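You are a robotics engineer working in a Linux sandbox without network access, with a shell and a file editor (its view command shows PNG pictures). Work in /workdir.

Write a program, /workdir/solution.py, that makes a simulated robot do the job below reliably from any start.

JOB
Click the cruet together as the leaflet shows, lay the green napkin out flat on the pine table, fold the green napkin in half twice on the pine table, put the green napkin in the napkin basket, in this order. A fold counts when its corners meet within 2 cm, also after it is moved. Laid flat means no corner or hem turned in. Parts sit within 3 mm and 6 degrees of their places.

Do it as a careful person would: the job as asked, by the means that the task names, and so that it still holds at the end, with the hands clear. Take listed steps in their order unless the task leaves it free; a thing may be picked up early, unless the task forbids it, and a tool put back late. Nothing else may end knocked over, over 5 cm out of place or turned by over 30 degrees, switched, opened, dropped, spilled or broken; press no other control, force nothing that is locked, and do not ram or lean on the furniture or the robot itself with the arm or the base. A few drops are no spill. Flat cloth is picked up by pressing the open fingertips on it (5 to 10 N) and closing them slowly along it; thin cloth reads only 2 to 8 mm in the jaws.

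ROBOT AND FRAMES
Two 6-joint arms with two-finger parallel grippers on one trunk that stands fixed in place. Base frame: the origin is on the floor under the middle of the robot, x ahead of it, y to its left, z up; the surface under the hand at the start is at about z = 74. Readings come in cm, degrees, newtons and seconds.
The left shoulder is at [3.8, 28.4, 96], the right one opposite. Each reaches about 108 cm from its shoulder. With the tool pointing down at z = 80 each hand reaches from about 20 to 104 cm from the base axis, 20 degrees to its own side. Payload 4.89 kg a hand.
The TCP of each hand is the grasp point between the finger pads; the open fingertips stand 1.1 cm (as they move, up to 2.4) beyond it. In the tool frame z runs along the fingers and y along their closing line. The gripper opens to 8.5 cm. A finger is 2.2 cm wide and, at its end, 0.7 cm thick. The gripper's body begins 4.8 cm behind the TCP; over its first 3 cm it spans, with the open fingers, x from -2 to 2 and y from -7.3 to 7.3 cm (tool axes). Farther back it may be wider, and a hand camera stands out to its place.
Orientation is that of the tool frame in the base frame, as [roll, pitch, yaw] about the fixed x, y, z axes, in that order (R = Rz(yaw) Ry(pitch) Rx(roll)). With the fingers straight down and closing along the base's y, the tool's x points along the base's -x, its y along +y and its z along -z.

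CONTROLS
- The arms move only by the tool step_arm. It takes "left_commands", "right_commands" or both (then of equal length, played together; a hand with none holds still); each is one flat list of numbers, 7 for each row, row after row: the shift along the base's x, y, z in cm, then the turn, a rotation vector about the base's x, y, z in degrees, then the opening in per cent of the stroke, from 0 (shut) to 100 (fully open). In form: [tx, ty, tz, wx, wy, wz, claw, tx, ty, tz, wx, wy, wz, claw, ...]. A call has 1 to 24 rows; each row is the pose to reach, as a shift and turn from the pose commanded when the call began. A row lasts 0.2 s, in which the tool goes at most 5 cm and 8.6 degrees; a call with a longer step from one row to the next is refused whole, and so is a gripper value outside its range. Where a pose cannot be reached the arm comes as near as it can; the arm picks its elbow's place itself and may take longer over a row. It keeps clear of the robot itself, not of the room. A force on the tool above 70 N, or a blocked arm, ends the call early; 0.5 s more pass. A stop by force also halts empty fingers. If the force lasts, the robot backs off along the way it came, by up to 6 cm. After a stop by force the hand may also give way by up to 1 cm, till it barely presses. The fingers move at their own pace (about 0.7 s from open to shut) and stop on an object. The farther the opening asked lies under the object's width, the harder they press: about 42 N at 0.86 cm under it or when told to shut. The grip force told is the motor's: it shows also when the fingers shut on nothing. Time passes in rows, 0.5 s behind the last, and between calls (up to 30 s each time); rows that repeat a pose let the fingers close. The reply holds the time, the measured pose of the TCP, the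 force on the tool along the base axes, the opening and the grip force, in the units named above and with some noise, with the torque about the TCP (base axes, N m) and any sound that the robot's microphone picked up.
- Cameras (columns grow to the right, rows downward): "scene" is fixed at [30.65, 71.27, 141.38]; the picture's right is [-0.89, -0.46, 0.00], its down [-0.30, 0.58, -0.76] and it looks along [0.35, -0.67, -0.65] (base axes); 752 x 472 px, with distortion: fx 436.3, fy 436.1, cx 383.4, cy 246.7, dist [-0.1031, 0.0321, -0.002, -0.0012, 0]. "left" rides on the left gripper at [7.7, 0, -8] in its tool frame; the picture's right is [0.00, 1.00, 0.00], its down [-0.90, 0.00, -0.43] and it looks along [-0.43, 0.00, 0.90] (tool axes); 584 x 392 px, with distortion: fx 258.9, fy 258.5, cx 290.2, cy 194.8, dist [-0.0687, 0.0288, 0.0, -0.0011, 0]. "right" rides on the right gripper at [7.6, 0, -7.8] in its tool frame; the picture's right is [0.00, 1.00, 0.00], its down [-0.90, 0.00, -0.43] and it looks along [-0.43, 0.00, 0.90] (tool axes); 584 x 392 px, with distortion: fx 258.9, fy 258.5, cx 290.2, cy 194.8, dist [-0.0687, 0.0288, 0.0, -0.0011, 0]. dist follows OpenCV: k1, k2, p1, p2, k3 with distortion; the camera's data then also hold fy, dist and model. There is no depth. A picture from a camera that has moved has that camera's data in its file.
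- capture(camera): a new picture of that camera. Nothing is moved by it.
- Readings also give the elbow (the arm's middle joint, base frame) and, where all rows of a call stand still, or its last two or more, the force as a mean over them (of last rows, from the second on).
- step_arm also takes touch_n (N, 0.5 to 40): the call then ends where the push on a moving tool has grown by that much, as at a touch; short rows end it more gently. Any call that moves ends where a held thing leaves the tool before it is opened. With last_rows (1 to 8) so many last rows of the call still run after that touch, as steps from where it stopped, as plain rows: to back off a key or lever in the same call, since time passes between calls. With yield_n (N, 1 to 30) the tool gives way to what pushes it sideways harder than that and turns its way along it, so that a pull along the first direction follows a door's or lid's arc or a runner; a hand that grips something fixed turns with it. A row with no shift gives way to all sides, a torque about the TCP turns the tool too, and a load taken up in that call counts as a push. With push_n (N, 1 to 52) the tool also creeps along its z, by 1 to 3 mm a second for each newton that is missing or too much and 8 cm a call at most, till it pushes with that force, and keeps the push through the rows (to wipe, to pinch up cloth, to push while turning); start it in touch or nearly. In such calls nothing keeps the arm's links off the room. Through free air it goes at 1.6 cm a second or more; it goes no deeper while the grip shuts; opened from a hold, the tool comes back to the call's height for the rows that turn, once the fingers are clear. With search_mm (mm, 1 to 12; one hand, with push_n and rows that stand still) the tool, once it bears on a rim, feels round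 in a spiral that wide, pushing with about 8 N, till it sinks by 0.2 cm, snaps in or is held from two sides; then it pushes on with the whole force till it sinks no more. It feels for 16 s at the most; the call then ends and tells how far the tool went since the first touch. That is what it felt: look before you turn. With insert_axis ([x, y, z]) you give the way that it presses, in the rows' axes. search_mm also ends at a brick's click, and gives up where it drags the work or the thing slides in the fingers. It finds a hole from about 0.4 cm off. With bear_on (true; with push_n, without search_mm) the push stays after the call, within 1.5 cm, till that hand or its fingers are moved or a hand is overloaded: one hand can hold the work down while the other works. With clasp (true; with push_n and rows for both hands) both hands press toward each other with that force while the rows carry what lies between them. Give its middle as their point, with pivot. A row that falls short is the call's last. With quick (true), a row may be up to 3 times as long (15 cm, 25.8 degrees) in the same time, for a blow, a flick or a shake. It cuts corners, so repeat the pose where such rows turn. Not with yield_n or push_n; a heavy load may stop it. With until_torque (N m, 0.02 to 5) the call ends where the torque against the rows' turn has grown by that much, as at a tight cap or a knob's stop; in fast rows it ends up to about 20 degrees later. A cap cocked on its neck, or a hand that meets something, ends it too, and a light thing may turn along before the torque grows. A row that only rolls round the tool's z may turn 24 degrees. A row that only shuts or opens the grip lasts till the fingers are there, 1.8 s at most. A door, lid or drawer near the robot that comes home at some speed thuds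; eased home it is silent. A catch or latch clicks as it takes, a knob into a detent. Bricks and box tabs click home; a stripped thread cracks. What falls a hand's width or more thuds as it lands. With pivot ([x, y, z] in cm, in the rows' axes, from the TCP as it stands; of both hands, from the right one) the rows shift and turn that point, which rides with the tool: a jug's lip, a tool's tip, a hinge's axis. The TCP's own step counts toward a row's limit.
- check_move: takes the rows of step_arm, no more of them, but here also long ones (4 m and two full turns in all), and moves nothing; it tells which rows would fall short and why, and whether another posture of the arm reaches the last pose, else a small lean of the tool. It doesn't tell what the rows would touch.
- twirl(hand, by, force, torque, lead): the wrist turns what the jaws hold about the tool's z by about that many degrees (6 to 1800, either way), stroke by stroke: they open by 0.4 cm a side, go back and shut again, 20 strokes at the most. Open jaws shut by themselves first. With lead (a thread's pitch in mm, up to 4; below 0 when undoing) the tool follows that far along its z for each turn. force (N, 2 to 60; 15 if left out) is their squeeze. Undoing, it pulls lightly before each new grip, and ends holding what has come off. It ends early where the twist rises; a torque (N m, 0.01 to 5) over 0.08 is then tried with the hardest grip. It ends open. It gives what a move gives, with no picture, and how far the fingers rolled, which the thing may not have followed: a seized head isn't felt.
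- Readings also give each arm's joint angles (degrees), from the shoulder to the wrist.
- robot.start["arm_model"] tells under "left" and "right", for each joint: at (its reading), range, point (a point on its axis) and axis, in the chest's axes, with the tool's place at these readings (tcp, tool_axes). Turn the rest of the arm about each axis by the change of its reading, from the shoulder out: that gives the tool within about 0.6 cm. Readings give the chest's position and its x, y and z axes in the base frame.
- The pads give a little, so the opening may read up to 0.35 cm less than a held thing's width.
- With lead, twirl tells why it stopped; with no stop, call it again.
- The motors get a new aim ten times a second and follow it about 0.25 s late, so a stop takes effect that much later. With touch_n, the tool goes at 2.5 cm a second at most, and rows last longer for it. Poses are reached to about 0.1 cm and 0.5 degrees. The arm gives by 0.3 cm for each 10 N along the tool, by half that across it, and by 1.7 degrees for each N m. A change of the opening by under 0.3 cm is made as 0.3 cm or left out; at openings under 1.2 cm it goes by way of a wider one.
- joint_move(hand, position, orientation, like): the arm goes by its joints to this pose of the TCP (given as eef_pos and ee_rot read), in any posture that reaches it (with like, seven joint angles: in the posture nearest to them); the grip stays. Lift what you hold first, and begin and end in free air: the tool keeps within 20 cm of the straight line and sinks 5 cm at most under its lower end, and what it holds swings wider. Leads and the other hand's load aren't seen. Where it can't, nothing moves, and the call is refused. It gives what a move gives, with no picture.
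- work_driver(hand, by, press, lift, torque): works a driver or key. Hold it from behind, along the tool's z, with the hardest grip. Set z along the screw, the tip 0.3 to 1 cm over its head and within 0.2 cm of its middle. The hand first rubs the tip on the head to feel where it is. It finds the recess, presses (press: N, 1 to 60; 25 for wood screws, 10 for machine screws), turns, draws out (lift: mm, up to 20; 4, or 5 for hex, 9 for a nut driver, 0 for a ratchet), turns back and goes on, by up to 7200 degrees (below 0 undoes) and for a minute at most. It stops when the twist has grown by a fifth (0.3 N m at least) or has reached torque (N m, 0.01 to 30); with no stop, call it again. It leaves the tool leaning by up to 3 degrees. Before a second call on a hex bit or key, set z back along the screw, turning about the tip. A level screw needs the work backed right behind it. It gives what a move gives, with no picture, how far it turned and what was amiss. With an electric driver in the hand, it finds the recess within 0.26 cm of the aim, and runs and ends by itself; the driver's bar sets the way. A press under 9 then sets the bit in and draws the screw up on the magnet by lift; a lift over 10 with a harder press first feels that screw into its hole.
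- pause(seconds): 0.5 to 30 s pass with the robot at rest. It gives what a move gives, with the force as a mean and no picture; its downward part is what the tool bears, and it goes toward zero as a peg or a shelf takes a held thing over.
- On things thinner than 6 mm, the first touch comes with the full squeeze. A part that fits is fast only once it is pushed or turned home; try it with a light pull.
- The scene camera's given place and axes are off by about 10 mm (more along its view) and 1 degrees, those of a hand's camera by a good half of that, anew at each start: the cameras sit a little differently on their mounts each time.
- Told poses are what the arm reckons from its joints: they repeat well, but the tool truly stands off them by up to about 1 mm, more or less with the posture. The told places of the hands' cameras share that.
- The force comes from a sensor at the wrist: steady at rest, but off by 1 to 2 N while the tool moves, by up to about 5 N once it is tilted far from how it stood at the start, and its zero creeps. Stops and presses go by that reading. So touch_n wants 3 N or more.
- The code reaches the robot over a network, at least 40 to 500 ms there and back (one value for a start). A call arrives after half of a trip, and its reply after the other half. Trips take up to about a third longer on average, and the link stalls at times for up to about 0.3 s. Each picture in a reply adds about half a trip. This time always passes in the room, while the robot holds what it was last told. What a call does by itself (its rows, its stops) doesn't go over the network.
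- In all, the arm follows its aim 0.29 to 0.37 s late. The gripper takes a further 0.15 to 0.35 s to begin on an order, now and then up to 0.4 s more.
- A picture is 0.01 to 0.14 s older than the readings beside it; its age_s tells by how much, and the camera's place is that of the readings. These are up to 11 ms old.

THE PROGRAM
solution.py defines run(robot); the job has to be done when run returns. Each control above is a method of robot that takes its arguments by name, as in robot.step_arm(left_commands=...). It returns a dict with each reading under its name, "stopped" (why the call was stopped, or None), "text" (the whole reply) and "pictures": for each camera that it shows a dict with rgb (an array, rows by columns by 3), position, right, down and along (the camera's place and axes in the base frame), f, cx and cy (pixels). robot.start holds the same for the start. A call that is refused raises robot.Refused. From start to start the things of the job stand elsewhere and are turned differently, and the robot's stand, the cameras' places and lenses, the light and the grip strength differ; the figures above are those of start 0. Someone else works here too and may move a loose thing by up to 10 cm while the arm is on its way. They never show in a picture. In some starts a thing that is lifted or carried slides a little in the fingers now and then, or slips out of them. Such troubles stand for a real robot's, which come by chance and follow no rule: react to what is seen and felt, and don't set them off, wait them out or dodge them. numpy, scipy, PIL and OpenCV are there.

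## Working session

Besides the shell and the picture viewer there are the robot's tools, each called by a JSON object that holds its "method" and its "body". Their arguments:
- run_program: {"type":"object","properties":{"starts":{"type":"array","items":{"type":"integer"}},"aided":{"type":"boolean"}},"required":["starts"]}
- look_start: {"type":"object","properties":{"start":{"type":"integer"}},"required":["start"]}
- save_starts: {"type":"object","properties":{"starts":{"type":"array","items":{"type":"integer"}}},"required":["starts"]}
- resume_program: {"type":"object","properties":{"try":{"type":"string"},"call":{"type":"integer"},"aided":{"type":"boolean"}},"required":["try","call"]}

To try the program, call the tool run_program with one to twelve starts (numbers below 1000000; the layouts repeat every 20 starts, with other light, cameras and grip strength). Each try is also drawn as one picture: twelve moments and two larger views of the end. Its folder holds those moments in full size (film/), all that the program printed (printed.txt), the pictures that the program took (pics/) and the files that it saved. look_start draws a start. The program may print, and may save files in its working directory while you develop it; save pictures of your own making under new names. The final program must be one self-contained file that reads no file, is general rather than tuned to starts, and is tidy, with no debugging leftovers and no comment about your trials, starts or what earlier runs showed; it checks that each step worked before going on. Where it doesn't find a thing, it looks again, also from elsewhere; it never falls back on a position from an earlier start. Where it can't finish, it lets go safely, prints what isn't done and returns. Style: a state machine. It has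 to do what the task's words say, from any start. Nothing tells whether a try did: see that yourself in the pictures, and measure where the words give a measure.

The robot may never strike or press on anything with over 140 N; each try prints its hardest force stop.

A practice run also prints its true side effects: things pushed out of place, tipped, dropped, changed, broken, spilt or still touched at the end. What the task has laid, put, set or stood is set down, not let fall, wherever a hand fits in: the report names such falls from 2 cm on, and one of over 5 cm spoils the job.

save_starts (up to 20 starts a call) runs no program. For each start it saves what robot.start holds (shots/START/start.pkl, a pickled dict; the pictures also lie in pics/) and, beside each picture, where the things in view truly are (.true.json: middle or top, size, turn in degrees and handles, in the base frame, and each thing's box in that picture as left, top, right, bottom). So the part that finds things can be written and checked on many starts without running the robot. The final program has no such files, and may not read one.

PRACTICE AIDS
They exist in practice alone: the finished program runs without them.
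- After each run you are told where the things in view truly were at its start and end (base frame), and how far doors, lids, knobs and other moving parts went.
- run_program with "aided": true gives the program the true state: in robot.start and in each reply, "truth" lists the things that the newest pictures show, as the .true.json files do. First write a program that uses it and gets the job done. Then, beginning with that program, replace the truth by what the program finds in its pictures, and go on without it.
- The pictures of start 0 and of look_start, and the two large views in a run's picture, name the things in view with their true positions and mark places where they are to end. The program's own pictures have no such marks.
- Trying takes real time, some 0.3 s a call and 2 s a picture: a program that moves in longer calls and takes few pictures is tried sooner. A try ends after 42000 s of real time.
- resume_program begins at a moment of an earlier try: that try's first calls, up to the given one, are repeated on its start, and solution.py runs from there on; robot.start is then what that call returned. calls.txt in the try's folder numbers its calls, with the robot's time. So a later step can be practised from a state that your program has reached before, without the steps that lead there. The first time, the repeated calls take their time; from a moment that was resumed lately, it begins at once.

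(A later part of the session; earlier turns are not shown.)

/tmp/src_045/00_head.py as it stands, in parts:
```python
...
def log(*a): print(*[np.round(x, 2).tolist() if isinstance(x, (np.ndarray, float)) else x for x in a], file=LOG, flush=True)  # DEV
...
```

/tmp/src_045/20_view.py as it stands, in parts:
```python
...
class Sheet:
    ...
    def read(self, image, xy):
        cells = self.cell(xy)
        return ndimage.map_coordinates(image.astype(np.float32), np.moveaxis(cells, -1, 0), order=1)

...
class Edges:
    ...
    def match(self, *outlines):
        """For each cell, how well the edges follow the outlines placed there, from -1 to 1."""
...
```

```bash
cd /workdir && cat > /tmp/w.py <<'E'
import re,glob,sys
for f in sorted(glob.glob('runs/04[2345]_start*/log.txt')):
    L=open(f).read().split('\n')
    state=None; rows=[]; out=[]; oh=None
    def flush():
        if state in('fold_once','fold_again','stow') and rows:
            out.append(f"  {state:10s} {oh if state!='fold_once' else ''} L "+' '.join(f'{r[0]:.2f}'[1:] if r[0]<1 else f'{r[0]:.1f}' for r in rows)+'  R '+' '.join(f'{r[2]:.2f}'[1:] if r[2]<1 else f'{r[2]:.1f}' for r in rows)+f'  g {rows[0][1]:.0f}/{rows[0][3]:.0f}')
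    for l in L:
        if l.startswith('STATE'):
            flush(); state=l.split()[1]; rows=[]
        if l.startswith('OVERHANG'): oh=l[9:]
        m=re.findall(r'w([\d.\-]+) g([\d.\-]+)',l) if l.startswith('#') else []
        if len(m)==2:
            v=[float(x) for p in m for x in p]
            if v[1]>3.5 and v[3]>3.5: rows.append(v)
    flush()
    print(f); print('\n'.join(out))
E
python3 /tmp/w.py | cut -c1-190
```

```text
runs/042_start60/log.txt
  fold_once   L .20 .20 .20 .20 .20 .20  R .20 .20 .20 .20 .20 .20  g 37/37
  fold_again [1.53, 1.41] L .20 .20 .20 .20 .20 .20 .00 .00 .00  R .20 .20 .20 .20 .20 .20 .00 .00 .00  g 37/36
  stow       [2.13, 2.01] L .31 .27 .27 .27 .27 .27 .00 .00 .00  R .31 .31 .27 .27 .27 .27 .00 .00 .00  g 36/37
runs/042_start61/log.txt

runs/042_start62/log.txt

runs/042_start64/log.txt
  fold_once   L .22 .22 .22 .22 .22 .22  R .00 .00 .22 .22 .22 .22  g 21/30
runs/042_start67/log.txt
  fold_once   L .20 .20 .20 .20 .20  R .20 .20 .20 .20 .20  g 37/38
  fold_again [1.7, 1.18] L .24 .20 .20 .20 .20 .20 .00 .00 .00  R .20 .20 .20 .20 .20 .20 .00 .00 .00  g 37/38
  stow       [2.36, 1.89] L .40 .40 .32 .32 .32 .32 .32 .00 .00 .00  R .36 .36 .36 .32 .32 .32 .32 .00 .00 .00  g 14/13
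runs/042_start68/log.txt

runs/042_start69/log.txt

runs/042_start70/log.txt

runs/042_start74/log.txt

runs/042_start76/log.txt

runs/042_start78/log.txt
  fold_once   L .20 .20 .20 .20 .20 .20  R .20 .20 .20 .20 .20 .20  g 44/44
  fold_again [1.57, 1.9] L .20 .20 .20 .20 .20 .20 .00 .00 .00  R .20 .20 .20 .20 .20 .20 .00 .00 .00  g 43/44
  fold_once   L .53 .20 .20 .20 .20 .20 .20  R .56 .56 .20 .20 .20 .20 .20  g 4/9
  fold_again [1.53, 1.64] L .20 .20 .20 .20 .20 .20 .00 .00 .00  R .17 .17 .17 .17 .17 .17 .00 .00 .00  g 44/44
  stow       [2.26, 1.98] L .36 .36 .33 .33 .33 .36 .00 .00 .00  R .26 .23 .23 .23 .23 .23 .00 .00 .00  g 44/44
runs/042_start79/log.txt

runs/043_start76/log.txt

runs/044_start83/log.txt
  fold_once   L .21 .21 .21 .21 .21  R .21 .21 .21 .21 .21  g 31/31
  fold_again [1.6, 1.48] L .23 .21 .21 .21 .21 .21 .00 .00 .00  R .21 .21 .21 .21 .21 .21 .00 .00 .00  g 31/31
  fold_once   L .21 .21 .21 .21 .21 .21  R .21 .21 .21 .21 .21 .21  g 31/31
  fold_again [1.56, 1.34] L .21 .21 .21 .21 .21 .21 .00 .00 .00  R .23 .21 .21 .21 .21 .21 .00 .00 .00  g 30/31
  stow       [2.1, 2.3] L .31 .31 .29 .29 .29 .29 .00 .00 .00 .00 .00 .00 .00  R .31 .31 .31 .31 .31 .31 .00 .00 .00 .00 .00 .00 .00  g 31/31
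runs/044_start84/log.txt
  fold_once   L .20 .20 .20 .20 .20  R .20 .20 .20 .20 .20  g 39/39
  fold_once   L .20 .20 .20 .20 .20  R .26 .20 .20 .20 .20  g 38/39
  fold_once   L .40 .20 .20 .20 .20 .20  R .20 .20 .20 .20 .20 .20  g 8/39
runs/044_start85/log.txt
  fold_once   L .20 .20 .20 .20 .20 .20  R .20 .20 .20 .20 .20 .20  g 33/32
  fold_again [2.01, 1.78] L .24 .20 .20 .20 .20 .20 .00 .00 .00  R .24 .20 .20 .20 .20 .20 .00 .00 .00  g 33/33
  stow       [2.26, 2.28] L .37 .31 .27 .27 .27 .27 .00 .00 .00 .00 .00 .00 .00  R .37 .37 .31 .31 .31 .31 .00 .00 .00 .00 .00 .00 .00  g 33/33
runs/044_start86/log.txt
  fold_once   L .00 .00  R .65 .19  g 24/4
  fold_once   L .00 .00 .19 .19 .19 .19  R .19 .19 .19 .19 .19 .19  g 24/31
runs/044_start88/log.txt
  fold_once   L .20 .20 .20 .20 .20  R .20 .20 .20 .20 .20  g 38/38
  fold_again [1.37, 1.49] L .20 .20 .20 .20 .20 .20 .00 .00 .00  R .24 .24 .24 .24 .24 .24 .00 .00 .00  g 38/38
  stow       [2.0, 2.07] L .32 .28 .28 .28 .28 .28 .00 .00 .00 .00 .00 .00 .00  R .40 .28 .28 .28 .28 .36 .00 .00 .00 .00 .00 .00 .00  g 38/37
runs/044_start91/log.txt
  fold_once   L .22 .22 .22 .22 .22  R .22 .22 .22 .22 .22  g 36/36
  fold_again [1.54, 1.47] L .36 .29 .25 .25 .25 .25 .00 .00 .00  R .25 .22 .22 .22 .22 .22 .00 .00 .00  g 10/36
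  stow       [2.58, 1.81] L .40 .32 .32 .32 .32 .32 .36 .00 .00 .00 .00 .00 .00 .00  R .50 .47 .43 .29 .29 .29 .29 .00 .00 .00 .00 .00 .00 .00  g 14/8
runs/044_start92/log.txt
  fold_once   L .20 .20 .20 .20 .20  R .20 .20 .20 .20 .20  g 40/41
  fold_once   L .20 .20 .20 .20 .20  R .20 .20 .20 .20 .20  g 41/40
  fold_again [1.58, 1.37] L .20 .20 .20 .20 .20 .20 .00 .00 .00  R .20 .20 .20 .20 .20 .20 .00 .00 .00  g 40/41
  stow       [1.82, 1.73] L .26 .26 .26 .26 .26 .26 .00 .00 .00 .00 .00 .00 .00  R .36 .26 .26 .26 .26 .33 .00 .00 .00 .00 .00 .00 .00  g 41/41
runs/044_start93/log.txt
  fold_once   L .20 .20 .20 .20 .20 .20  R .20 .20 .20 .20 .20 .20  g 36/38
  fold_once   L .20 .20 .20 .20 .20 .20  R .20 .20 .20 .20 .20 .20  g 38/38
runs/044_start95/log.txt
  fold_once   L .21 .21 .21 .21 .21 .21  R .21 .21 .21 .21 .21 .21  g 39/39
  fold_once   L .21 .21 .21 .21 .21 .21  R .21 .21 .21 .21 .21 .21  g 39/38
  fold_once   L .21 .21 .21 .21 .21 .21  R .21 .21 .21 .21 .21 .21  g 39/38
runs/044_start96/log.txt
  fold_once   L .20 .20 .20 .20 .20  R .20 .20 .20 .20 .20  g 39/39
runs/044_start97/log.txt
  fold_once   L .20 .20 .20 .20 .20 .20  R .20 .20 .20 .20 .20 .20  g 33/34
  fold_again [1.41, 1.4] L .20 .20 .20 .20 .20 .20 .00 .00 .00  R .20 .20 .20 .20 .20 .20 .00 .00 .00  g 33/32
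  stow       [2.24, 2.0] L .32 .32 .28 .28 .28 .28 .00 .00 .00 .00 .00 .00 .00  R .40 .32 .28 .28 .28 .28 .00 .00 .00 .00 .00 .00 .00  g 33/33
runs/044_start98/log.txt
  fold_once   L .20 .20 .20 .20 .20  R .20 .20 .20 .20 .20  g 29/28
  fold_again [1.63, 1.85] L .20 .20 .20 .20 .20 .20 .00 .00 .00  R .20 .20 .20 .20 .20 .20 .00 .00 .00  g 29/28
  stow       [2.14, 1.6] L .35 .33 .28 .28 .28 .33 .00 .00 .00 .00 .00 .00 .00  R .40 .33 .28 .28 .28 .33 .00 .00 .00 .00 .00 .00 .00  g 29/29
runs/045_start100/log.txt
  fold_once   L .21 .21 .21 .21 .21 .21  R .21 .21 .21 .21 .21 .21  g 44/44
  fold_again [1.96, 1.81] L .23 .21 .21 .21 .21 .21 .00 .00 .00  R .23 .21 .21 .21 .21 .21 .00 .00 .00  g 40/44
  stow       [2.12, 2.41] L .21 .21 .21 .21 .21 .21 .00 .00 .00  R 1.3 1.3 .16 .16 .16 .16 .00 .00 .00  g 44/27
  fold_once   L .21 .21 .21 .21 .21 .21  R .21 .21 .21 .21 .21 .21  g 44/44
  fold_again [1.97, 1.23] L .23 .21 .21 .21 .21 .21 .00 .00 .00  R .23 .21 .21 .21 .21 .21 .00 .00 .00  g 44/44
  fold_once   L .48 .21 .21 .21 .21 .21  R .21 .21 .21 .21 .21 .21  g 7/44
  fold_again [1.88, 1.88] L .37 .23 .21 .21 .21 .21 .00 .00 .00  R .16 .16 .16 .16 .16 .16 .00 .00 .00  g 6/44
runs/045_start101/log.txt
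  fold_once   L .22 .22 .22 .22 .22  R .22 .22 .22 .22 .22  g 40/39
  fold_again [1.52, 1.65] L .22 .22 .22 .22 .22 .22 .00 .00 .00  R .22 .22 .22 .22 .22 .22 .00 .00 .00  g 38/39
  stow       [2.03, 1.6] L .32 .32 .32 .32 .32 .32 .00 .00 .00 .00 .00 .00 .00  R .29 .29 .29 .29 .29 .29 .00 .00 .00 .00 .00 .00 .00  g 39/39
runs/045_start102/log.txt
  fold_once   L .19 .19 .19 .19 .19  R .19 .19 .19 .19 .19  g 29/30
  fold_again [1.38, 1.58] L .19 .19 .19 .19 .19 .19 .00 .00 .00  R .19 .19 .19 .19 .19 .19 .00 .00 .00  g 30/30
  stow       [2.17, 1.71] L 1.1 1.1 1.1 1.1 1.1 1.1 1.0 .00 .00 .00 .00 .00 .00 .00  R .30 .30 .30 .30 .30 .30 .30 .00 .00 .00 .00 .00 .00 .00  g 30/11
runs/045_start103/log.txt
  fold_once   L .20 .20 .20 .20 .20 .20  R .20 .20 .20 .20 .20 .20  g 31/32
  fold_again [1.43, 1.54] L .20 .20 .20 .20 .20 .20 .00 .00 .00  R .20 .20 .20 .20 .20 .20 .00 .00 .00  g 31/31
  stow       [2.08, 1.84] L .31 .31 .31 .31 .31 .31 .00 .00 .00 .00 .00 .00 .00  R .36 .31 .28 .28 .28 .31 .00 .00 .00 .00 .00 .00 .00  g 13/31
runs/045_start106/log.txt
  fold_once   L .19 .19 .19 .19 .19 .19  R .19 .19 .19 .19 .19 .19  g 28/30
  fold_again [1.49, 1.74] L .24 .19 .19 .19 .19 .19 .00 .00 .00  R .24 .19 .19 .19 .19 .19 .00 .00 .00  g 30/29
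  stow       [2.08, 2.08] L 1.5 1.5 1.5 1.5 1.5 1.5 1.5 .00 .00 .00 .00 .00 .00 .00  R .51 .40 .35 .32 .32 .32 .40 .00 .00 .00 .00 .00 .00 .00  g 26/12
runs/045_start107/log.txt
  fold_once   L .20 .20 .20 .20  R .20 .20 .20 .20  g 29/28
  fold_again [1.53, 1.54] L .20 .20 .20 .20 .20 .20 .00 .00 .00  R .20 .20 .20 .20 .20 .20 .00 .00 .00  g 28/29
  stow       [2.11, 1.66] L .29 .29 .29 .29 .29 .29 .00 .00 .00 .00 .00 .00 .00  R .36 .32 .32 .32 .32 .32 .00 .00 .00 .00 .00 .00 .00  g 29/29
runs/045_start109/log.txt
  fold_once   L .20 .20 .20 .20 .20  R .20 .20 .20 .20 .20  g 31/32
  fold_again [1.61, 1.68] L .23 .20 .20 .20 .20 .20 .00 .00 .00  R .35 .27 .20 .20 .20 .20 .00 .00 .00  g 31/7
  stow       [2.84, 1.76] L .43 .35 .27 .27 .27 .27 .00 .00 .00 .00  R .16 .16 .20 .20 .20 .20 .00 .00 .00 .00  g 7/30
runs/045_start110/log.txt
  fold_once   L .21 .21 .21 .21 .21  R .21 .21 .21 .21 .21  g 34/35
  fold_once   L .21 .21 .21 .21 .21  R .21 .21 .21 .21 .21  g 34/35
runs/045_start113/log.txt
  fold_once   L .21 .21 .21 .21 .21 .21  R .21 .21 .21 .21 .21 .21  g 43/43
  fold_again [1.56, 1.55] L .21 .21 .21 .21 .21 .21 .00 .00 .00  R .23 .23 .23 .23 .23 .23 .00 .00 .00  g 42/43
  stow       [2.48, 1.78] L .37 .28 .28 .28 .28 .28 .00 .00 .00 .00 .00 .00 .00  R .37 .32 .28 .28 .28 .28 .00 .00 .00 .00 .00 .00 .00  g 43/43
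runs/045_start114/log.txt
  fold_once   L .19 .19 .19 .19 .19 .19  R .19 .19 .19 .19 .19 .19  g 37/38
  fold_again [1.67, 1.59] L .26 .19 .19 .19 .19 .19 .00 .00 .00  R .19 .19 .19 .19 .19 .19 .00 .00 .00  g 38/38
  stow       [1.95, 2.22] L .32 .29 .29 .29 .29 .29 .00 .00 .00 .00 .00 .00 .00  R .38 .32 .29 .29 .29 .29 .00 .00 .00 .00 .00 .00 .00  g 38/38
runs/045_start116/log.txt
  fold_once   L .20 .20 .20 .20 .20  R .20 .20 .20 .20 .20  g 33/34
  fold_again [1.4, 1.52] L .20 .20 .20 .20 .20 .20 .00 .00 .00  R .20 .20 .20 .20 .20 .20 .00 .00 .00  g 30/34
  stow       [1.94, 1.95] L .29 .29 .29 .29 .29 .29 .00 .00 .00 .00 .00 .00 .00  R .36 .32 .29 .29 .29 .29 .00 .00 .00 .00 .00 .00 .00  g 34/34
runs/045_start119/log.txt
  fold_once   L .20 .20 .20 .20 .20 .20  R .20 .20 .20 .20 .20 .20  g 39/38
  fold_again [1.85, 1.84] L .20 .20 .20 .20 .20 .20 .00 .00 .00  R .20 .20 .20 .20 .20 .20 .00 .00 .00  g 39/38
  stow       [2.64, 1.83] L .29 .29 .29 .29 .29 .33 .00 .00 .00 .00 .00 .00 .00  R .33 .29 .29 .29 .29 .29 .00 .00 .00 .00 .00 .00 .00  g 39/39
```

```bash
cd /workdir && for f in runs/04[245]_start*/log.txt; do if grep -q "STATE push_to_edge" $f; then echo $f; grep "^STATE\|^OVERHANG\|^FOLDED\|^END" $f | sed -n '/STATE fold_again/,$p' | grep -v "check_overhang\|check_flat\|lay_out" | cut -c1-150 | awk '/^STATE/{printf "\n  %s ", $2; next} {printf "%s | ", $0}' | sed 's/blunt/b/g; s/astray/a/g; s/FOLDED?/F/g; s/OVERHANG/OH/g'; echo; fi; done
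```

```text
runs/042_start60/log.txt

  fold_again END [-0.59, -1.27] 2.6 2.99 | F [14.84, 14.64] [15.08, 15.18] 0.97 | OH [1.05, -0.53] | F [14.84, 14.64] [15.08, 15.18] 0.97 | 
  push_to_edge OH [2.16, 1.43] | F [14.57, 14.68] [14.78, 15.2] 0.97 | 
  push_to_edge OH [2.13, 2.01] | F [14.18, 14.76] [14.39, 15.05] 0.98 | 
  stow F [14.57, 14.88] [14.84, 15.23] 0.97 | 
runs/042_start67/log.txt

  fold_again END [-0.88, 10.1] 2.6 1.4 | F [14.82, 14.63] [15.0, 15.08] 0.98 | OH [1.79, 1.19] | F [14.82, 14.63] [15.0, 15.08] 0.98 | 
  push_to_edge OH [2.03, 1.31] | F [14.6, 14.65] [14.9, 15.02] 0.97 | 
  push_to_edge OH [2.36, 1.89] | F [14.44, 14.65] [14.66, 15.04] 0.97 | 
  stow F [14.68, 14.54] [14.84, 15.02] 0.98 | 
runs/042_start78/log.txt

  fold_again END [-0.58, -2.26] 2.6 4.58 | F [14.61, 15.0] [14.8, 15.48] 0.97 | OH [1.19, -0.07] | F [14.61, 15.0] [14.8, 15.48] 0.97 | 
  push_to_edge OH [2.09, 0.7] | F [14.39, 15.12] [14.68, 16.77] 0.91 | 
  shake_out 
  fold_once F [29.68, 14.48] [30.01, 14.91] 0.96 | OH [1.53, 1.64] | F [29.68, 14.48] [30.01, 14.91] 0.96 | 
  fold_again END [-1.25, 0.92] 2.6 -2.34 | F [14.62, 14.42] [15.3, 15.22] 0.92 | OH [1.91, 1.26] | F [14.62, 14.42] [15.3, 15.22] 0.92 | 
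  push_to_edge OH [2.04, 1.11] | F [14.49, 14.39] [15.1, 15.2] 0.92 | 
  push_to_edge OH [2.26, 1.98] | F [14.23, 14.38] [14.98, 15.26] 0.91 | 
  stow F [14.46, 14.48] [15.74, 14.79] 0.91 | 
runs/044_start83/log.txt

  fold_again END [-0.37, -2.99] 5.94 | 
  press_crease OH [1.2, -0.22] | F [14.6, 14.64] b [0.35, 0.11, 0.23, 0.17] a [0.2, 0.15, 0.1, 0.08] level 0.4 | 
  push_to_edge OH [2.24, 1.36] | F [14.24, 14.7] b [0.43, 0.32, 0.32, 0.5] a [0.18, 0.2, 0.08, 0.1] level 0.5 | 
  push_to_edge OH [2.25, 2.0] | F [13.61, 14.73] b [0.35, 0.3, 0.31, 0.88] a [0.28, 0.26, 0.22, 0.09] level 0.6 | 
  shake_out 
  fold_once OH [1.56, 1.34] | F [29.22, 14.55] b [0.53, 0.31, 0.49, 0.15] a [0.29, 0.27, 0.14, 0.22] level 0.1 | 
  fold_again END [-0.87, -1.62] 2.54 | 
  press_crease OH [1.32, 0.57] | F [14.46, 14.65] b [0.5, 0.09, 0.34, 0.22] a [0.19, 0.17, 0.26, 0.19] level 0.3 | 
  push_to_edge OH [1.99, 1.41] | F [14.09, 14.64] b [0.46, 0.22, 0.33, 0.14] a [0.28, 0.08, 0.16, 0.13] level 0.4 | 
  push_to_edge OH [2.1, 2.3] | F [13.97, 14.66] b [0.43, 0.28, 0.4, 0.16] a [0.16, 0.09, 0.1, 0.08] level 0.5 | 
  stow 
  check_basket F [14.6, 14.65] b [0.16, 0.23, 0.12, 0.15] a [0.09, 0.13, 0.11, 0.29] level 0.4 | 
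runs/044_start85/log.txt

  fold_again END [-0.37, -1.72] 4.8 | 
  press_crease OH [1.24, -0.26] | F [14.72, 14.73] b [0.57, 0.21, 0.4, 0.37] a [0.19, 0.1, 0.06, 0.34] level 0.5 | 
  push_to_edge OH [2.14, 1.34] | F [14.41, 14.73] b [0.88, 0.4, 0.33, 0.1] a [0.14, 0.08, 0.06, 0.28] level 0.5 | 
  push_to_edge OH [2.26, 2.28] | F [14.16, 14.75] b [0.59, 0.41, 0.32, 0.15] a [0.1, 0.2, 0.2, 0.19] level 0.5 | 
  stow 
  check_basket F [14.43, 14.68] b [0.41, 0.57, 0.02, 0.33] a [0.15, 0.29, 0.15, 0.21] level 0.5 | 
runs/044_start88/log.txt

  fold_again END [-0.19, 8.72] 6.18 | 
  press_crease OH [1.38, 1.66] | F [14.4, 14.57] b [0.38, 0.34, 0.28, -0.03] a [0.5, 0.33, 0.07, 0.14] level 0.5 | 
  push_to_edge OH [1.56, 1.85] | F [14.31, 14.59] b [0.47, 0.33, 0.54, -0.04] a [0.46, 0.3, 0.13, 0.08] level 0.5 | 
  push_to_edge OH [2.0, 2.07] | F [14.3, 14.6] b [0.66, 0.25, 0.53, 0.01] a [0.32, 0.27, 0.24, 0.1] level 0.5 | 
  stow 
  check_basket F [14.83, 14.73] b [0.18, 0.56, 0.23, 0.17] a [0.07, 0.25, 0.15, 0.16] level 0.3 | 
runs/044_start91/log.txt

  fold_again END [0.61, 13.95] -5.61 | 
  press_crease OH [-1.45, -0.02] | F [14.78, 15.02] b [0.35, 0.35, 0.37, 0.36] a [0.25, 0.1, 0.09, 0.32] level 0.2 | 
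  push_to_edge OH [2.47, 1.59] | F [14.5, 15.04] b [0.59, 0.35, 0.52, 0.61] a [0.2, 0.12, 0.15, 0.11] level 0.3 | 
  push_to_edge OH [2.58, 1.81] | F [14.44, 14.97] b [0.56, 0.35, 0.52, 0.6] a [0.23, 0.15, 0.17, 0.14] level 0.3 | 
  stow 
  check_basket F [14.75, 14.78] b [0.23, 0.2, 0.52, 0.29] a [0.0, 0.25, 0.11, 0.23] level 0.2 | 
runs/044_start92/log.txt

  fold_again END [-1.11, 5.05] 1.91 | 
  press_crease OH [1.38, 1.04] | F [14.57, 14.72] b [0.32, 0.22, 0.38, 0.28] a [0.12, 0.12, 0.1, 0.08] level 0.5 | 
  push_to_edge OH [1.82, 1.73] | F [14.18, 14.71] b [0.45, 0.31, 0.46, 0.14] a [0.22, 0.14, 0.17, 0.12] level 0.6 | 
  stow 
  check_basket F [14.66, 14.72] b [0.24, 0.29, 0.26, 0.16] a [0.09, 0.14, 0.1, 0.18] level 0.5 | 
runs/044_start97/log.txt

  fold_again END [-0.54, -2.46] 4.51 | 
  press_crease OH [1.1, -0.28] | F [14.66, 14.84] b [0.54, 0.27, 0.4, 0.57] a [0.13, 0.15, 0.22, 0.5] level 0.4 | 
  push_to_edge OH [2.17, 1.54] | F [14.43, 14.82] b [0.43, 0.4, 0.42, 0.27] a [0.18, 0.2, 0.18, 0.45] level 0.3 | 
  push_to_edge OH [2.24, 2.0] | F [14.38, 14.8] b [0.58, 0.47, 0.4, 0.31] a [0.17, 0.28, 0.18, 0.44] level 0.4 | 
  stow 
  check_basket F [14.75, 15.05] b [0.39, 0.75, 0.18, 0.32] a [0.11, 0.29, 0.28, 0.18] level 0.4 | 
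runs/044_start98/log.txt

  fold_again END [-0.49, -2.28] 4.3 | 
  press_crease OH [1.11, 0.23] | F [14.8, 14.78] b [0.33, 0.06, 0.32, 0.29] a [0.06, 0.12, 0.17, 0.1] level 0.4 | 
  push_to_edge OH [1.88, 1.3] | F [14.7, 14.79] b [0.39, 0.3, 0.35, 0.47] a [0.16, 0.11, 0.14, 0.1] level 0.5 | 
  push_to_edge OH [2.14, 1.6] | F [14.13, 14.81] b [0.6, 0.34, 0.34, 0.26] a [0.2, 0.08, 0.13, 0.12] level 0.4 | 
  stow 
  check_basket F [14.6, 14.81] b [0.26, 0.38, 0.29, 0.07] a [0.06, 0.06, 0.2, 0.28] level 0.6 | 
runs/045_start100/log.txt

  fold_again END [-0.61, -1.9] 4.36 | 
  press_crease OH [1.54, 0.29] | F [14.81, 14.57] b [0.4, 0.25, 0.28, 0.35] a [0.12, 0.13, 0.09, 0.24] level 0.4 | 
  push_to_edge OH [2.05, 1.4] | F [14.32, 14.52] b [0.29, 0.4, 0.27, 0.21] a [0.24, 0.13, 0.09, 0.25] level 0.4 | 
  push_to_edge OH [2.12, 2.41] | F [14.05, 14.56] b [0.44, 0.42, 0.31, 0.21] a [0.09, 0.15, 0.1, 0.26] level 0.5 | 
  stow 
  check_basket 
  shake_out 
  shake_out 
  fold_once OH [1.97, 1.23] | F [29.08, 14.46] b [0.71, 0.67, 0.37, 0.04] a [0.31, 0.26, 0.18, 0.29] level 0.2 | 
  fold_again END [-0.64, -2.11] 5.12 | 
  press_crease OH [1.48, 0.17] | F [14.7, 15.0] b [1.25, 0.88, 0.39, 0.21] a [0.13, 0.34, 0.45, 0.05] level 0.6 | 
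  shake_out 
  fold_once OH [1.88, 1.88] | F [29.28, 14.58] b [0.59, 0.55, 0.57, 0.39] a [0.3, 0.6, 0.17, 0.23] level 0.1 | 
  fold_again END [-0.24, 3.23] -6.64 | 
  press_crease OH [-0.58, 0.92] | F [14.87, 16.14] b [1.18, 0.75, 0.72, 0.45] a [0.44, 0.32, 0.26, 0.22] level 0.9 | 
  shake_out 
runs/045_start101/log.txt

  fold_again END [-0.41, 9.39] 4.66 | 
  press_crease OH [0.87, -0.03] | F [14.5, 14.73] b [0.33, 0.19, 0.25, 0.23] a [0.16, 0.17, 0.22, 0.1] level 0.1 | 
  push_to_edge OH [2.03, 1.6] | F [13.98, 14.77] b [0.37, 0.38, 0.25, 0.71] a [0.16, 0.09, 0.11, 0.18] level 0.2 | 
  stow 
  check_basket F [14.56, 14.68] b [0.37, 0.53, 0.38, 0.03] a [0.1, 0.09, 0.21, 0.36] level 0.3 | 
runs/045_start102/log.txt

  fold_again END [-0.57, 8.41] 5.66 | 
  press_crease OH [0.98, -1.13] | F [14.46, 14.84] b [0.37, 0.26, 0.16, 0.22] a [0.2, 0.12, 0.1, 0.07] level 0.2 | 
  push_to_edge OH [2.17, 1.71] | F [13.54, 14.88] b [0.4, 0.64, 0.19, 0.91] a [0.38, 0.1, 0.15, 0.15] level 0.3 | 
  stow 
  check_basket F [14.66, 15.02] b [0.25, 0.2, 0.09, 0.36] a [0.04, 0.26, 0.33, 0.16] level 0.3 | 
runs/045_start103/log.txt

  fold_again END [-1.38, -1.77] 1.97 | 
  press_crease OH [1.21, 1.34] | F [14.62, 14.73] b [0.24, 0.31, 0.39, 0.26] a [0.11, 0.13, 0.13, 0.13] level 0.5 | 
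  push_to_edge OH [2.08, 1.84] | F [14.19, 14.77] b [0.5, 0.36, 0.43, 0.43] a [0.2, 0.13, 0.09, 0.14] level 0.5 | 
  stow 
  check_basket F [14.7, 14.67] b [0.15, 0.19, 0.15, 0.18] a [0.13, 0.21, 0.1, 0.14] level 0.4 | 
runs/045_start106/log.txt

  fold_again END [-0.5, 1.93] 5.21 | 
  press_crease OH [1.3, -0.16] | F [14.85, 14.73] b [0.57, 0.37, 0.43, 0.32] a [0.21, 0.17, 0.15, 0.21] level 0.4 | 
  push_to_edge OH [2.08, 2.08] | F [14.45, 14.7] b [0.11, 0.41, 0.45, 0.07] a [0.26, 0.08, 0.15, 0.19] level 0.5 | 
  stow 
  check_basket F [14.74, 14.84] b [0.29, 0.56, 0.26, 0.28] a [0.07, 0.29, 0.16, 0.22] level 0.7 | 
runs/045_start107/log.txt

  fold_again END [-0.49, 8.04] 5.6 | 
  press_crease OH [1.05, 0.7] | F [14.62, 14.69] b [0.37, 0.22, 0.34, 0.3] a [0.1, 0.25, 0.17, 0.12] level 0.3 | 
  push_to_edge OH [2.11, 1.66] | F [14.2, 14.7] b [0.39, 0.38, 0.35, 0.29] a [0.19, 0.14, 0.16, 0.07] level 0.4 | 
  stow 
  check_basket F [14.76, 14.8] b [0.17, 0.49, 0.33, 0.22] a [0.08, 0.14, 0.12, 0.11] level 0.5 | 
runs/045_start109/log.txt

  fold_again END [-0.75, 9.22] 4.96 | 
  press_crease OH [1.41, 0.67] | F [14.5, 14.48] b [0.6, 0.17, 0.15, 0.45] a [0.35, 0.49, 0.39, 0.24] level 0.6 | 
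  push_to_edge OH [2.84, 1.76] | F [14.29, 14.65] b [0.63, 0.51, 0.31, 0.36] a [0.36, 0.4, 0.29, 0.12] level 0.7 | 
  stow 
  check_basket F [15.11, 14.84] b [0.49, 0.87, 0.49, 0.3] a [0.18, 0.6, 0.41, 0.16] level 0.6 | 
runs/045_start113/log.txt

  fold_again END [0.75, 4.2] 8.83 | 
  press_crease OH [0.69, -0.99] | F [14.61, 14.79] b [0.75, 0.53, 0.42, -0.07] a [0.12, 0.17, 0.15, 0.15] level 0.6 | 
  push_to_edge OH [2.14, 1.13] | F [14.41, 14.82] b [0.69, 0.79, 0.38, 0.09] a [0.09, 0.31, 0.37, 0.21] level 0.5 | 
  push_to_edge OH [2.48, 1.78] | F [14.28, 14.83] b [1.02, 0.8, 0.37, 0.2] a [0.13, 0.36, 0.38, 0.22] level 0.6 | 
  stow 
  check_basket F [14.57, 14.74] b [0.46, 0.57, 0.16, 0.09] a [0.08, 0.08, 0.09, 0.33] level 0.3 | 
runs/045_start114/log.txt

  fold_again END [-0.38, -0.4] 4.53 | 
  press_crease OH [0.96, -0.09] | F [14.71, 14.59] b [0.51, 0.13, 0.25, 0.13] a [0.3, 0.14, 0.14, 0.21] level 0.1 | 
  push_to_edge OH [1.95, 2.22] | F [14.39, 14.59] b [0.45, 0.31, 0.23, 0.15] a [0.41, 0.18, 0.23, 0.21] level 0.1 | 
  stow 
  check_basket F [14.63, 14.65] b [0.24, 0.57, 0.24, -0.03] a [0.07, 0.24, 0.21, 0.36] level 0.2 | 
runs/045_start116/log.txt

  fold_again END [-0.62, 10.44] 2.32 | 
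  press_crease OH [0.62, 0.51] | F [14.86, 14.76] b [0.44, 0.21, 0.31, 0.29] a [0.21, 0.08, 0.17, 0.1] level 0.4 | 
  push_to_edge OH [1.94, 1.95] | F [14.5, 14.74] b [0.32, 0.45, 0.31, 0.28] a [0.34, 0.09, 0.21, 0.13] level 0.4 | 
  stow 
  check_basket F [14.79, 14.81] b [0.3, 0.54, 0.35, 0.16] a [0.06, 0.08, 0.22, 0.35] level 0.3 | 
runs/045_start119/log.txt

  fold_again END [-0.66, 1.71] 5.65 | 
  press_crease OH [1.5, -0.96] | F [14.74, 14.63] b [0.56, 0.34, 0.24, 0.22] a [0.34, 0.16, 0.05, 0.24] level 0.2 | 
  push_to_edge OH [2.64, 1.83] | F [14.33, 14.72] b [0.26, 0.54, 0.27, 0.44] a [0.1, 0.05, 0.16, 0.11] level 0.3 | 
  stow 
  check_basket F [14.8, 14.59] b [0.25, 0.37, 0.38, 0.15] a [0.07, 0.2, 0.11, 0.38] level 0.3 | 
```

```bash
cd /workdir && grep -n "play = " runs/04[245]_start{60,83,100}/solution.py 2>/dev/null; sed -n '/STATE stow/,$p' runs/045_start109/log.txt | cut -c1-260
```

```text
runs/042_start60/solution.py:1533:        self.play = np.array([2.0, 1.4])
runs/044_start83/solution.py:1583:        self.play = np.array([2.0, 1.4])
runs/045_start100/solution.py:1593:        self.play = np.array([2.0, 1.8])
STATE stow 636.9 324
#325 t=642.6 l [34.55, -1.79, 82.46] F[-1.0, -0.4, 2.2] w8.5 g0.1 r [34.46, -13.64, 82.43] F[-0.4, -0.1, -1.6] w8.5 g0.2   
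#326 t=645.0 l [38.28, -1.79, 74.6] F[-1.6, -0.3, 0.6] w8.5 g0.1 r [38.2, -13.66, 74.62] F[-1.5, 0.5, -1.3] w8.5 g0.0   
#327 t=646.9 l [38.95, -1.87, 78.05] F[-1.4, -0.2, 0.5] w8.5 g0.1 r [38.97, -13.67, 77.97] F[-1.1, 0.6, -1.9] w8.5 g0.1   
#328 t=649.7 l [34.95, -1.72, 76.89] F[0.0, -1.6, 4.5] w0.43 g8.0 r [34.96, -13.7, 76.8] F[-0.4, 0.7, -1.6] w0.47 g0.0   
#329 t=655.6 l [34.95, -1.72, 76.89] F[0.0, -1.4, 4.5] w0.43 g7.3 r [34.96, -13.74, 76.9] F[0.7, 0.5, 1.0] w0.16 g30.5   
#330 t=657.0 l [34.95, -1.74, 77.35] F[-1.4, -0.6, 1.9] w0.35 g4.2 r [34.96, -13.74, 77.38] F[-0.3, 0.6, -2.0] w0.16 g30.7   
#331 t=659.1 l [34.96, -1.73, 77.46] F[-1.4, -1.1, 1.3] w1.44 g0.1   
#332 t=661.1 l [34.96, -1.73, 77.46] F[-1.5, -0.9, 1.2] w0.47 g0.6   
#333 t=663.1 l [34.95, -1.75, 77.54] F[-1.4, -0.7, 1.3] w0.27 g30.6   
PINCH {'left': 0.27, 'right': 0.16} [30.6, 30.9] REGRIP
#334 t=666.4 l [49.0, 1.07, 89.42] F[-2.3, -0.8, 0.3] w0.27 g30.7 r [49.02, -10.98, 89.42] F[1.1, -0.1, -0.1] w0.2 g30.9   
   pic 335 left
   pic 336 right
LEFT BEHIND 0.0
#337 t=670.7 l [42.95, 23.18, 98.51] F[-1.7, -1.3, 0.1] w0.27 g30.8 r [42.33, 11.12, 98.46] F[1.3, -0.2, -0.7] w0.2 g30.9   
   pic 338 left
   pic 339 right
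box 21.6 [49.4, 16.95] -1.0 0.8
#340 t=674.0 l [36.48, 23.16, 91.0] F[-2.4, -0.4, 0.3] w0.27 g30.6 r [36.29, 11.12, 90.94] F[0.9, -0.4, -0.4] w0.2 g31.2   
#341 t=678.0 l [54.11, 22.86, 78.55] F[-2.4, -1.0, 2.6] w0.27 g30.8 r [53.91, 10.86, 78.49] F[2.1, 0.0, 0.3] w0.2 g31.1   
#342 t=679.9 l [54.14, 22.86, 78.48] F[-2.1, -0.8, 0.6] w1.99 g0.1 r [53.91, 10.85, 78.47] F[1.9, -0.2, 0.3] w1.99 g0.0   
#343 t=681.7 l [55.15, 22.83, 86.46] F[-1.5, -0.5, 0.8] w1.99 g0.2 r [54.92, 10.8, 86.44] F[1.6, 0.0, 0.0] w1.99 g0.0   
#344 t=683.9 l [55.18, 22.81, 78.22] F[-2.3, -0.6, 1.4] w0.0 g25.4 r [54.98, 10.82, 78.16] F[0.6, 0.1, -0.4] w0.0 g25.1   
#345 t=685.6 l [55.19, 22.82, 77.47] F[-2.5, -0.3, 0.8] w0.0 g25.1 r [55.0, 10.81, 77.46] F[1.1, 0.1, -0.7] w0.0 g25.1   
#346 t=687.0 l [55.15, 22.83, 84.0] F[-1.7, -0.2, 0.0] w0.0 g24.6 r [54.98, 10.79, 83.97] F[1.2, 0.2, -0.3] w0.0 g25.2   
#347 t=690.9 l [50.14, 24.91, 108.28] F[-1.5, -1.0, -0.1] w8.5 g0.0 r [50.12, 0.95, 108.27] F[0.8, -0.1, -0.5] w8.5 g0.1   
   pic 348 left
   pic 349 right
box 21.6 [47.75, 4.05] -1.0 0.2
box 14.0 [53.85, -49.55] 7.0 0.84
#350 t=695.6 l [46.14, 32.87, 88.41] F[-2.0, 0.3, 1.0] w0.0 g22.4 r [40.35, 7.5, 88.39] F[1.3, 0.1, -0.5] w0.0 g24.5   
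#351 t=697.5 l [44.66, 26.57, 80.47] F[-2.0, -0.6, 0.2] w0.2 g0.0 r [41.86, 13.87, 80.3] F[0.9, 0.6, -1.1] w0.0 g24.8  stopped in row 5 (left hand): the force on the tool passed its limit at 77  
STATE check_basket 697.5 351
#352 t=701.6 l [50.14, 24.96, 108.24] F[-1.3, -0.1, 0.1] w8.5 g0.0 r [50.08, 0.92, 108.27] F[1.6, 0.0, -0.6] w8.46 g0.1   
   pic 353 left
   pic 354 right
box 21.6 [48.0, 4.2] -2.0 0.16
box 14.0 [53.85, -49.55] 8.0 0.86
FOLDED? [15.11, 14.84] blunt [0.49, 0.87, 0.49, 0.3] astray [0.18, 0.6, 0.41, 0.16] level 0.6
#355 t=706.5 l [48.03, 52.0, 105.97] F[-1.5, -0.6, 0.7] w8.5 g0.1 r [48.02, -52.01, 105.96] F[1.9, -0.4, -1.0] w8.46 g0.0   
```

```bash
cd /workdir && for s in 101 102 109 110 114 119 100 107 103 113 116 106; do echo "== $s: $(grep '^STATE' runs/045_start$s/log.txt | sed -n '/begin_napkin/,$p' | awk '$2!~/check_/{printf "%s ", $2=="lay_out"?"L":$2=="shake_out"?"SH":$2=="fold_once"?"F1":$2=="fold_again"?"F2":$2=="push_to_edge"?"P":$2=="press_crease"?"pc":$2} END{print $3}')  TC=$(grep -c 'TOO CLOSE' runs/045_start$s/log.txt) TR=$(grep -c '^TRAIL' runs/045_start$s/log.txt)"; done; grep -B6 -A3 "TOO CLOSE" runs/045_start100/log.txt | cut -c1-200 | head -60
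```

```text
== 101: begin_napkin L L F1 F2 pc P stow 614.0  TC=0 TR=0
== 102: begin_napkin L L F1 F2 pc P stow 644.8  TC=0 TR=0
== 109: begin_napkin L L L F1 F2 pc P stow 697.5  TC=0 TR=0
== 110: begin_napkin L L F1 F2 F2 F2 F2 F2 F2 F2 F2 SH L L L F1 F2 894.1  TC=0 TR=1
== 114: begin_napkin L L F1 F2 pc P stow 595.1  TC=0 TR=0
== 119: begin_napkin L L L L L F1 F2 pc P stow 795.9  TC=0 TR=0
== 100: begin_napkin L L F1 F2 pc P P stow SH L L L L SH L L L L L F1 F2 pc SH L L L L F1 F2 pc SH 1599.6  TC=14 TR=6
== 107: begin_napkin L L L F1 F2 pc P stow 649.3  TC=0 TR=0
== 103: begin_napkin L L L F1 F2 pc P stow 711.4  TC=0 TR=0
== 113: begin_napkin L L L L L F1 F2 pc P P stow 730.9  TC=0 TR=0
== 116: begin_napkin L L L F1 F2 pc P stow 675.2  TC=0 TR=0
== 106: begin_napkin L L F1 F2 pc P stow 565.4  TC=0 TR=0
#365 t=692.4 r [71.19, -0.45, 76.17] F[-2.1, -1.9, 11.3] w5.75 g2.7 push_n  
#366 t=697.2 r [71.21, -0.49, 76.61] F[0.6, -1.8, 8.6] w0.39 g2.5 push_n  
STAGE1 {'right': (0.39, 2.5)}
#367 t=698.7 r [71.2, -0.47, 76.61] F[0.5, -0.8, 8.7] w0.28 g43.8   
#368 t=700.1 r [71.08, -0.53, 77.12] F[0.8, -0.3, -0.6] w0.28 g44.1   
PINCH {'right': 0.28} [44.1] 
TOO CLOSE -0.17 [array([ 64.5       ,   5.72950419, 109.38341667]), array([ 64.5       ,  -8.19065032, 109.38341667])]
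TRAIL ['left', 'right']
TOO CLOSE -1.73 [array([ 57.5       ,   5.72950419, 108.38341667]), array([ 57.5       ,  -8.19065032, 108.38341667])]
TOO CLOSE -2.42 [array([81.5       ,  5.72950419, 77.38341667]), array([81.5       , -8.19065032, 77.38341667])]
#369 t=702.1 l [84.89, -2.63, 77.37] F[-1.4, -0.6, 0.0] w2.97 g0.1 r [71.09, -0.53, 77.12] F[0.6, -0.6, -0.7] w2.97 g0.0   
#370 t=703.9 l [84.85, -2.6, 85.33] F[-0.1, -0.4, -0.5] w2.97 g0.0 r [71.09, -0.54, 85.13] F[0.7, -0.1, -0.8] w2.97 g0.0   
#371 t=709.4 l [66.22, 10.78, 108.26] F[0.0, -0.2, -0.5] w8.51 g0.0 r [66.2, -13.22, 108.23] F[0.4, 0.3, -0.3] w8.51 g0.1   
--
#380 t=730.8 l [84.06, -2.4, 76.87] F[-2.5, 0.2, 6.9] w0.39 g7.1 r [70.58, -0.65, 76.63] F[1.9, -0.5, 8.1] w0.28 g43.7   
#381 t=732.2 l [84.04, -2.34, 77.42] F[-1.4, -0.1, -0.5] w0.37 g5.3 r [70.5, -0.65, 77.08] F[1.7, -0.2, -0.8] w0.28 g43.4   
#382 t=734.2 l [84.04, -2.34, 77.42] F[-0.7, 0.1, -0.2] w1.45 g0.6   
#383 t=736.2 l [84.03, -2.34, 77.51] F[-0.2, 0.3, -0.3] w0.53 g0.6   
#384 t=738.3 l [84.02, -2.34, 77.52] F[-0.7, -0.2, -0.1] w0.23 g43.9   
PINCH {'left': 0.23, 'right': 0.28} [43.9, 43.9] REGRIP
TOO CLOSE -1.24 [array([ 64.5       ,   5.52591736, 109.38392375]), array([ 64.5       ,  -7.96138203, 109.38341667])]
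TRAIL ['left', 'right']
TOO CLOSE -1.83 [array([ 57.5       ,   5.52591736, 108.38392375]), array([ 57.5       ,  -7.96138203, 108.38341667])]
TOO CLOSE -1.47 [array([81.5       ,  5.52591736, 77.38392375]), array([81.5       , -7.96138203, 77.38341667])]
#385 t=740.3 l [84.02, -2.33, 77.52] F[0.3, -0.1, -0.2] w3.04 g0.1 r [70.5, -0.65, 77.08] F[1.0, -0.2, -0.7] w2.97 g0.1   
#386 t=742.1 l [84.0, -2.31, 85.54] F[-0.4, -0.8, -0.3] w3.04 g0.2 r [70.49, -0.65, 85.15] F[1.0, -0.2, -1.0] w2.97 g0.0   
TOO CLOSE -0.6 [array([ 66.19703212,  10.76942694, 108.22411864]), array([ 66.19703212, -13.23057306, 108.22411864])]
TOO CLOSE -1.39 [array([84.02,  7.67, 88.52])]
TOO CLOSE -0.21 [array([ 70.5 , -10.65,  88.08])]
TOO CLOSE -0.6 [array([ 66.19703212,  10.76942694, 108.22411864]), array([ 66.19703212, -13.23057306, 108.22411864])]
   pic 387 left
   pic 388 right
TOO CLOSE -1.56 [array([ 57.19703212,  18.76942694, 108.22411864]), array([ 57.19703212, -21.23057306, 108.22411864])]
TOO CLOSE -1.39 [array([84.02,  7.67, 88.52])]
TOO CLOSE -0.21 [array([ 70.5 , -10.65,  88.08])]
TOO CLOSE -1.56 [array([ 57.19703212,  18.76942694, 108.22411864]), array([ 57.19703212, -21.23057306, 108.22411864])]
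   pic 389 left
   pic 390 right
#391 t=749.2 l [70.44, 7.77, 110.06] F[0.0, 0.3, -0.1] w8.49 g0.0 r [70.48, -10.26, 110.08] F[0.9, 0.5, -1.0] w8.49 g0.1   
```

```bash
cd /workdir && python3 - <<'E'
import glob,re,numpy as np
good=[];bad=[]
for f in sorted(glob.glob('runs/04[2-5]_start*/log.txt')):
    first={}
    for l in open(f):
        m=re.match(r'box (\S+) \[(\S+), (\S+)\] (\S+) (\S+)',l)
        if m:
            w,x,y,yaw,s=map(float,m.groups())
            first.setdefault(w,(x,y,s))
            d=np.hypot(x-first[w][0],y-first[w][1])
            (good if d<1.5 else bad).append((w,s,round(d,1),f[5:17]))
for w in (21.6,14.0):
    g=sorted(x[1] for x in good if x[0]==w); b=sorted((x[1:] for x in bad if x[0]==w),reverse=True)
    print(w,len(g),'good low',g[:25],'\n bad high',b[:20])
E
```

```text
21.6 453 good low [0.05, 0.07, 0.7, 0.71, 0.71, 0.72, 0.72, 0.72, 0.73, 0.74, 0.74, 0.75, 0.75, 0.75, 0.76, 0.76, 0.76, 0.76, 0.77, 0.77, 0.77, 0.77, 0.77, 0.77, 0.77] 
 bad high [(0.96, np.float64(3.0), '045_start114'), (0.83, np.float64(2.6), '044_start93/'), (0.8, np.float64(2.6), '044_start93/'), (0.8, np.float64(2.6), '044_start93/'), (0.8, np.float64(2.6), '044_start93/'), (0.8, np.float64(2.5), '045_start114'), (0.79, np.float64(2.6), '044_start93/'), (0.78, np.float64(2.6), '044_start93/'), (0.76, np.float64(1.6), '044_start86/'), (0.66, np.float64(2.3), '044_start88/'), (0.6, np.float64(4.0), '045_start100'), (0.29, np.float64(13.0), '044_start98/'), (0.29, np.float64(12.9), '044_start98/'), (0.29, np.float64(9.3), '045_start114'), (0.27, np.float64(9.3), '045_start114'), (0.26, np.float64(12.7), '044_start92/'), (0.26, np.float64(12.7), '044_start92/'), (0.23, np.float64(13.2), '044_start85/'), (0.22, np.float64(13.0), '044_start85/'), (0.21, np.float64(12.9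), '042_start78/')]
14.0 549 good low [0.63, 0.63, 0.63, 0.65, 0.7, 0.71, 0.74, 0.75, 0.75, 0.75, 0.75, 0.75, 0.75, 0.76, 0.77, 0.79, 0.79, 0.8, 0.8, 0.82, 0.83, 0.84, 0.86, 0.86, 0.87] 
 bad high [(0.77, np.float64(6.6), '042_start76/')]
```

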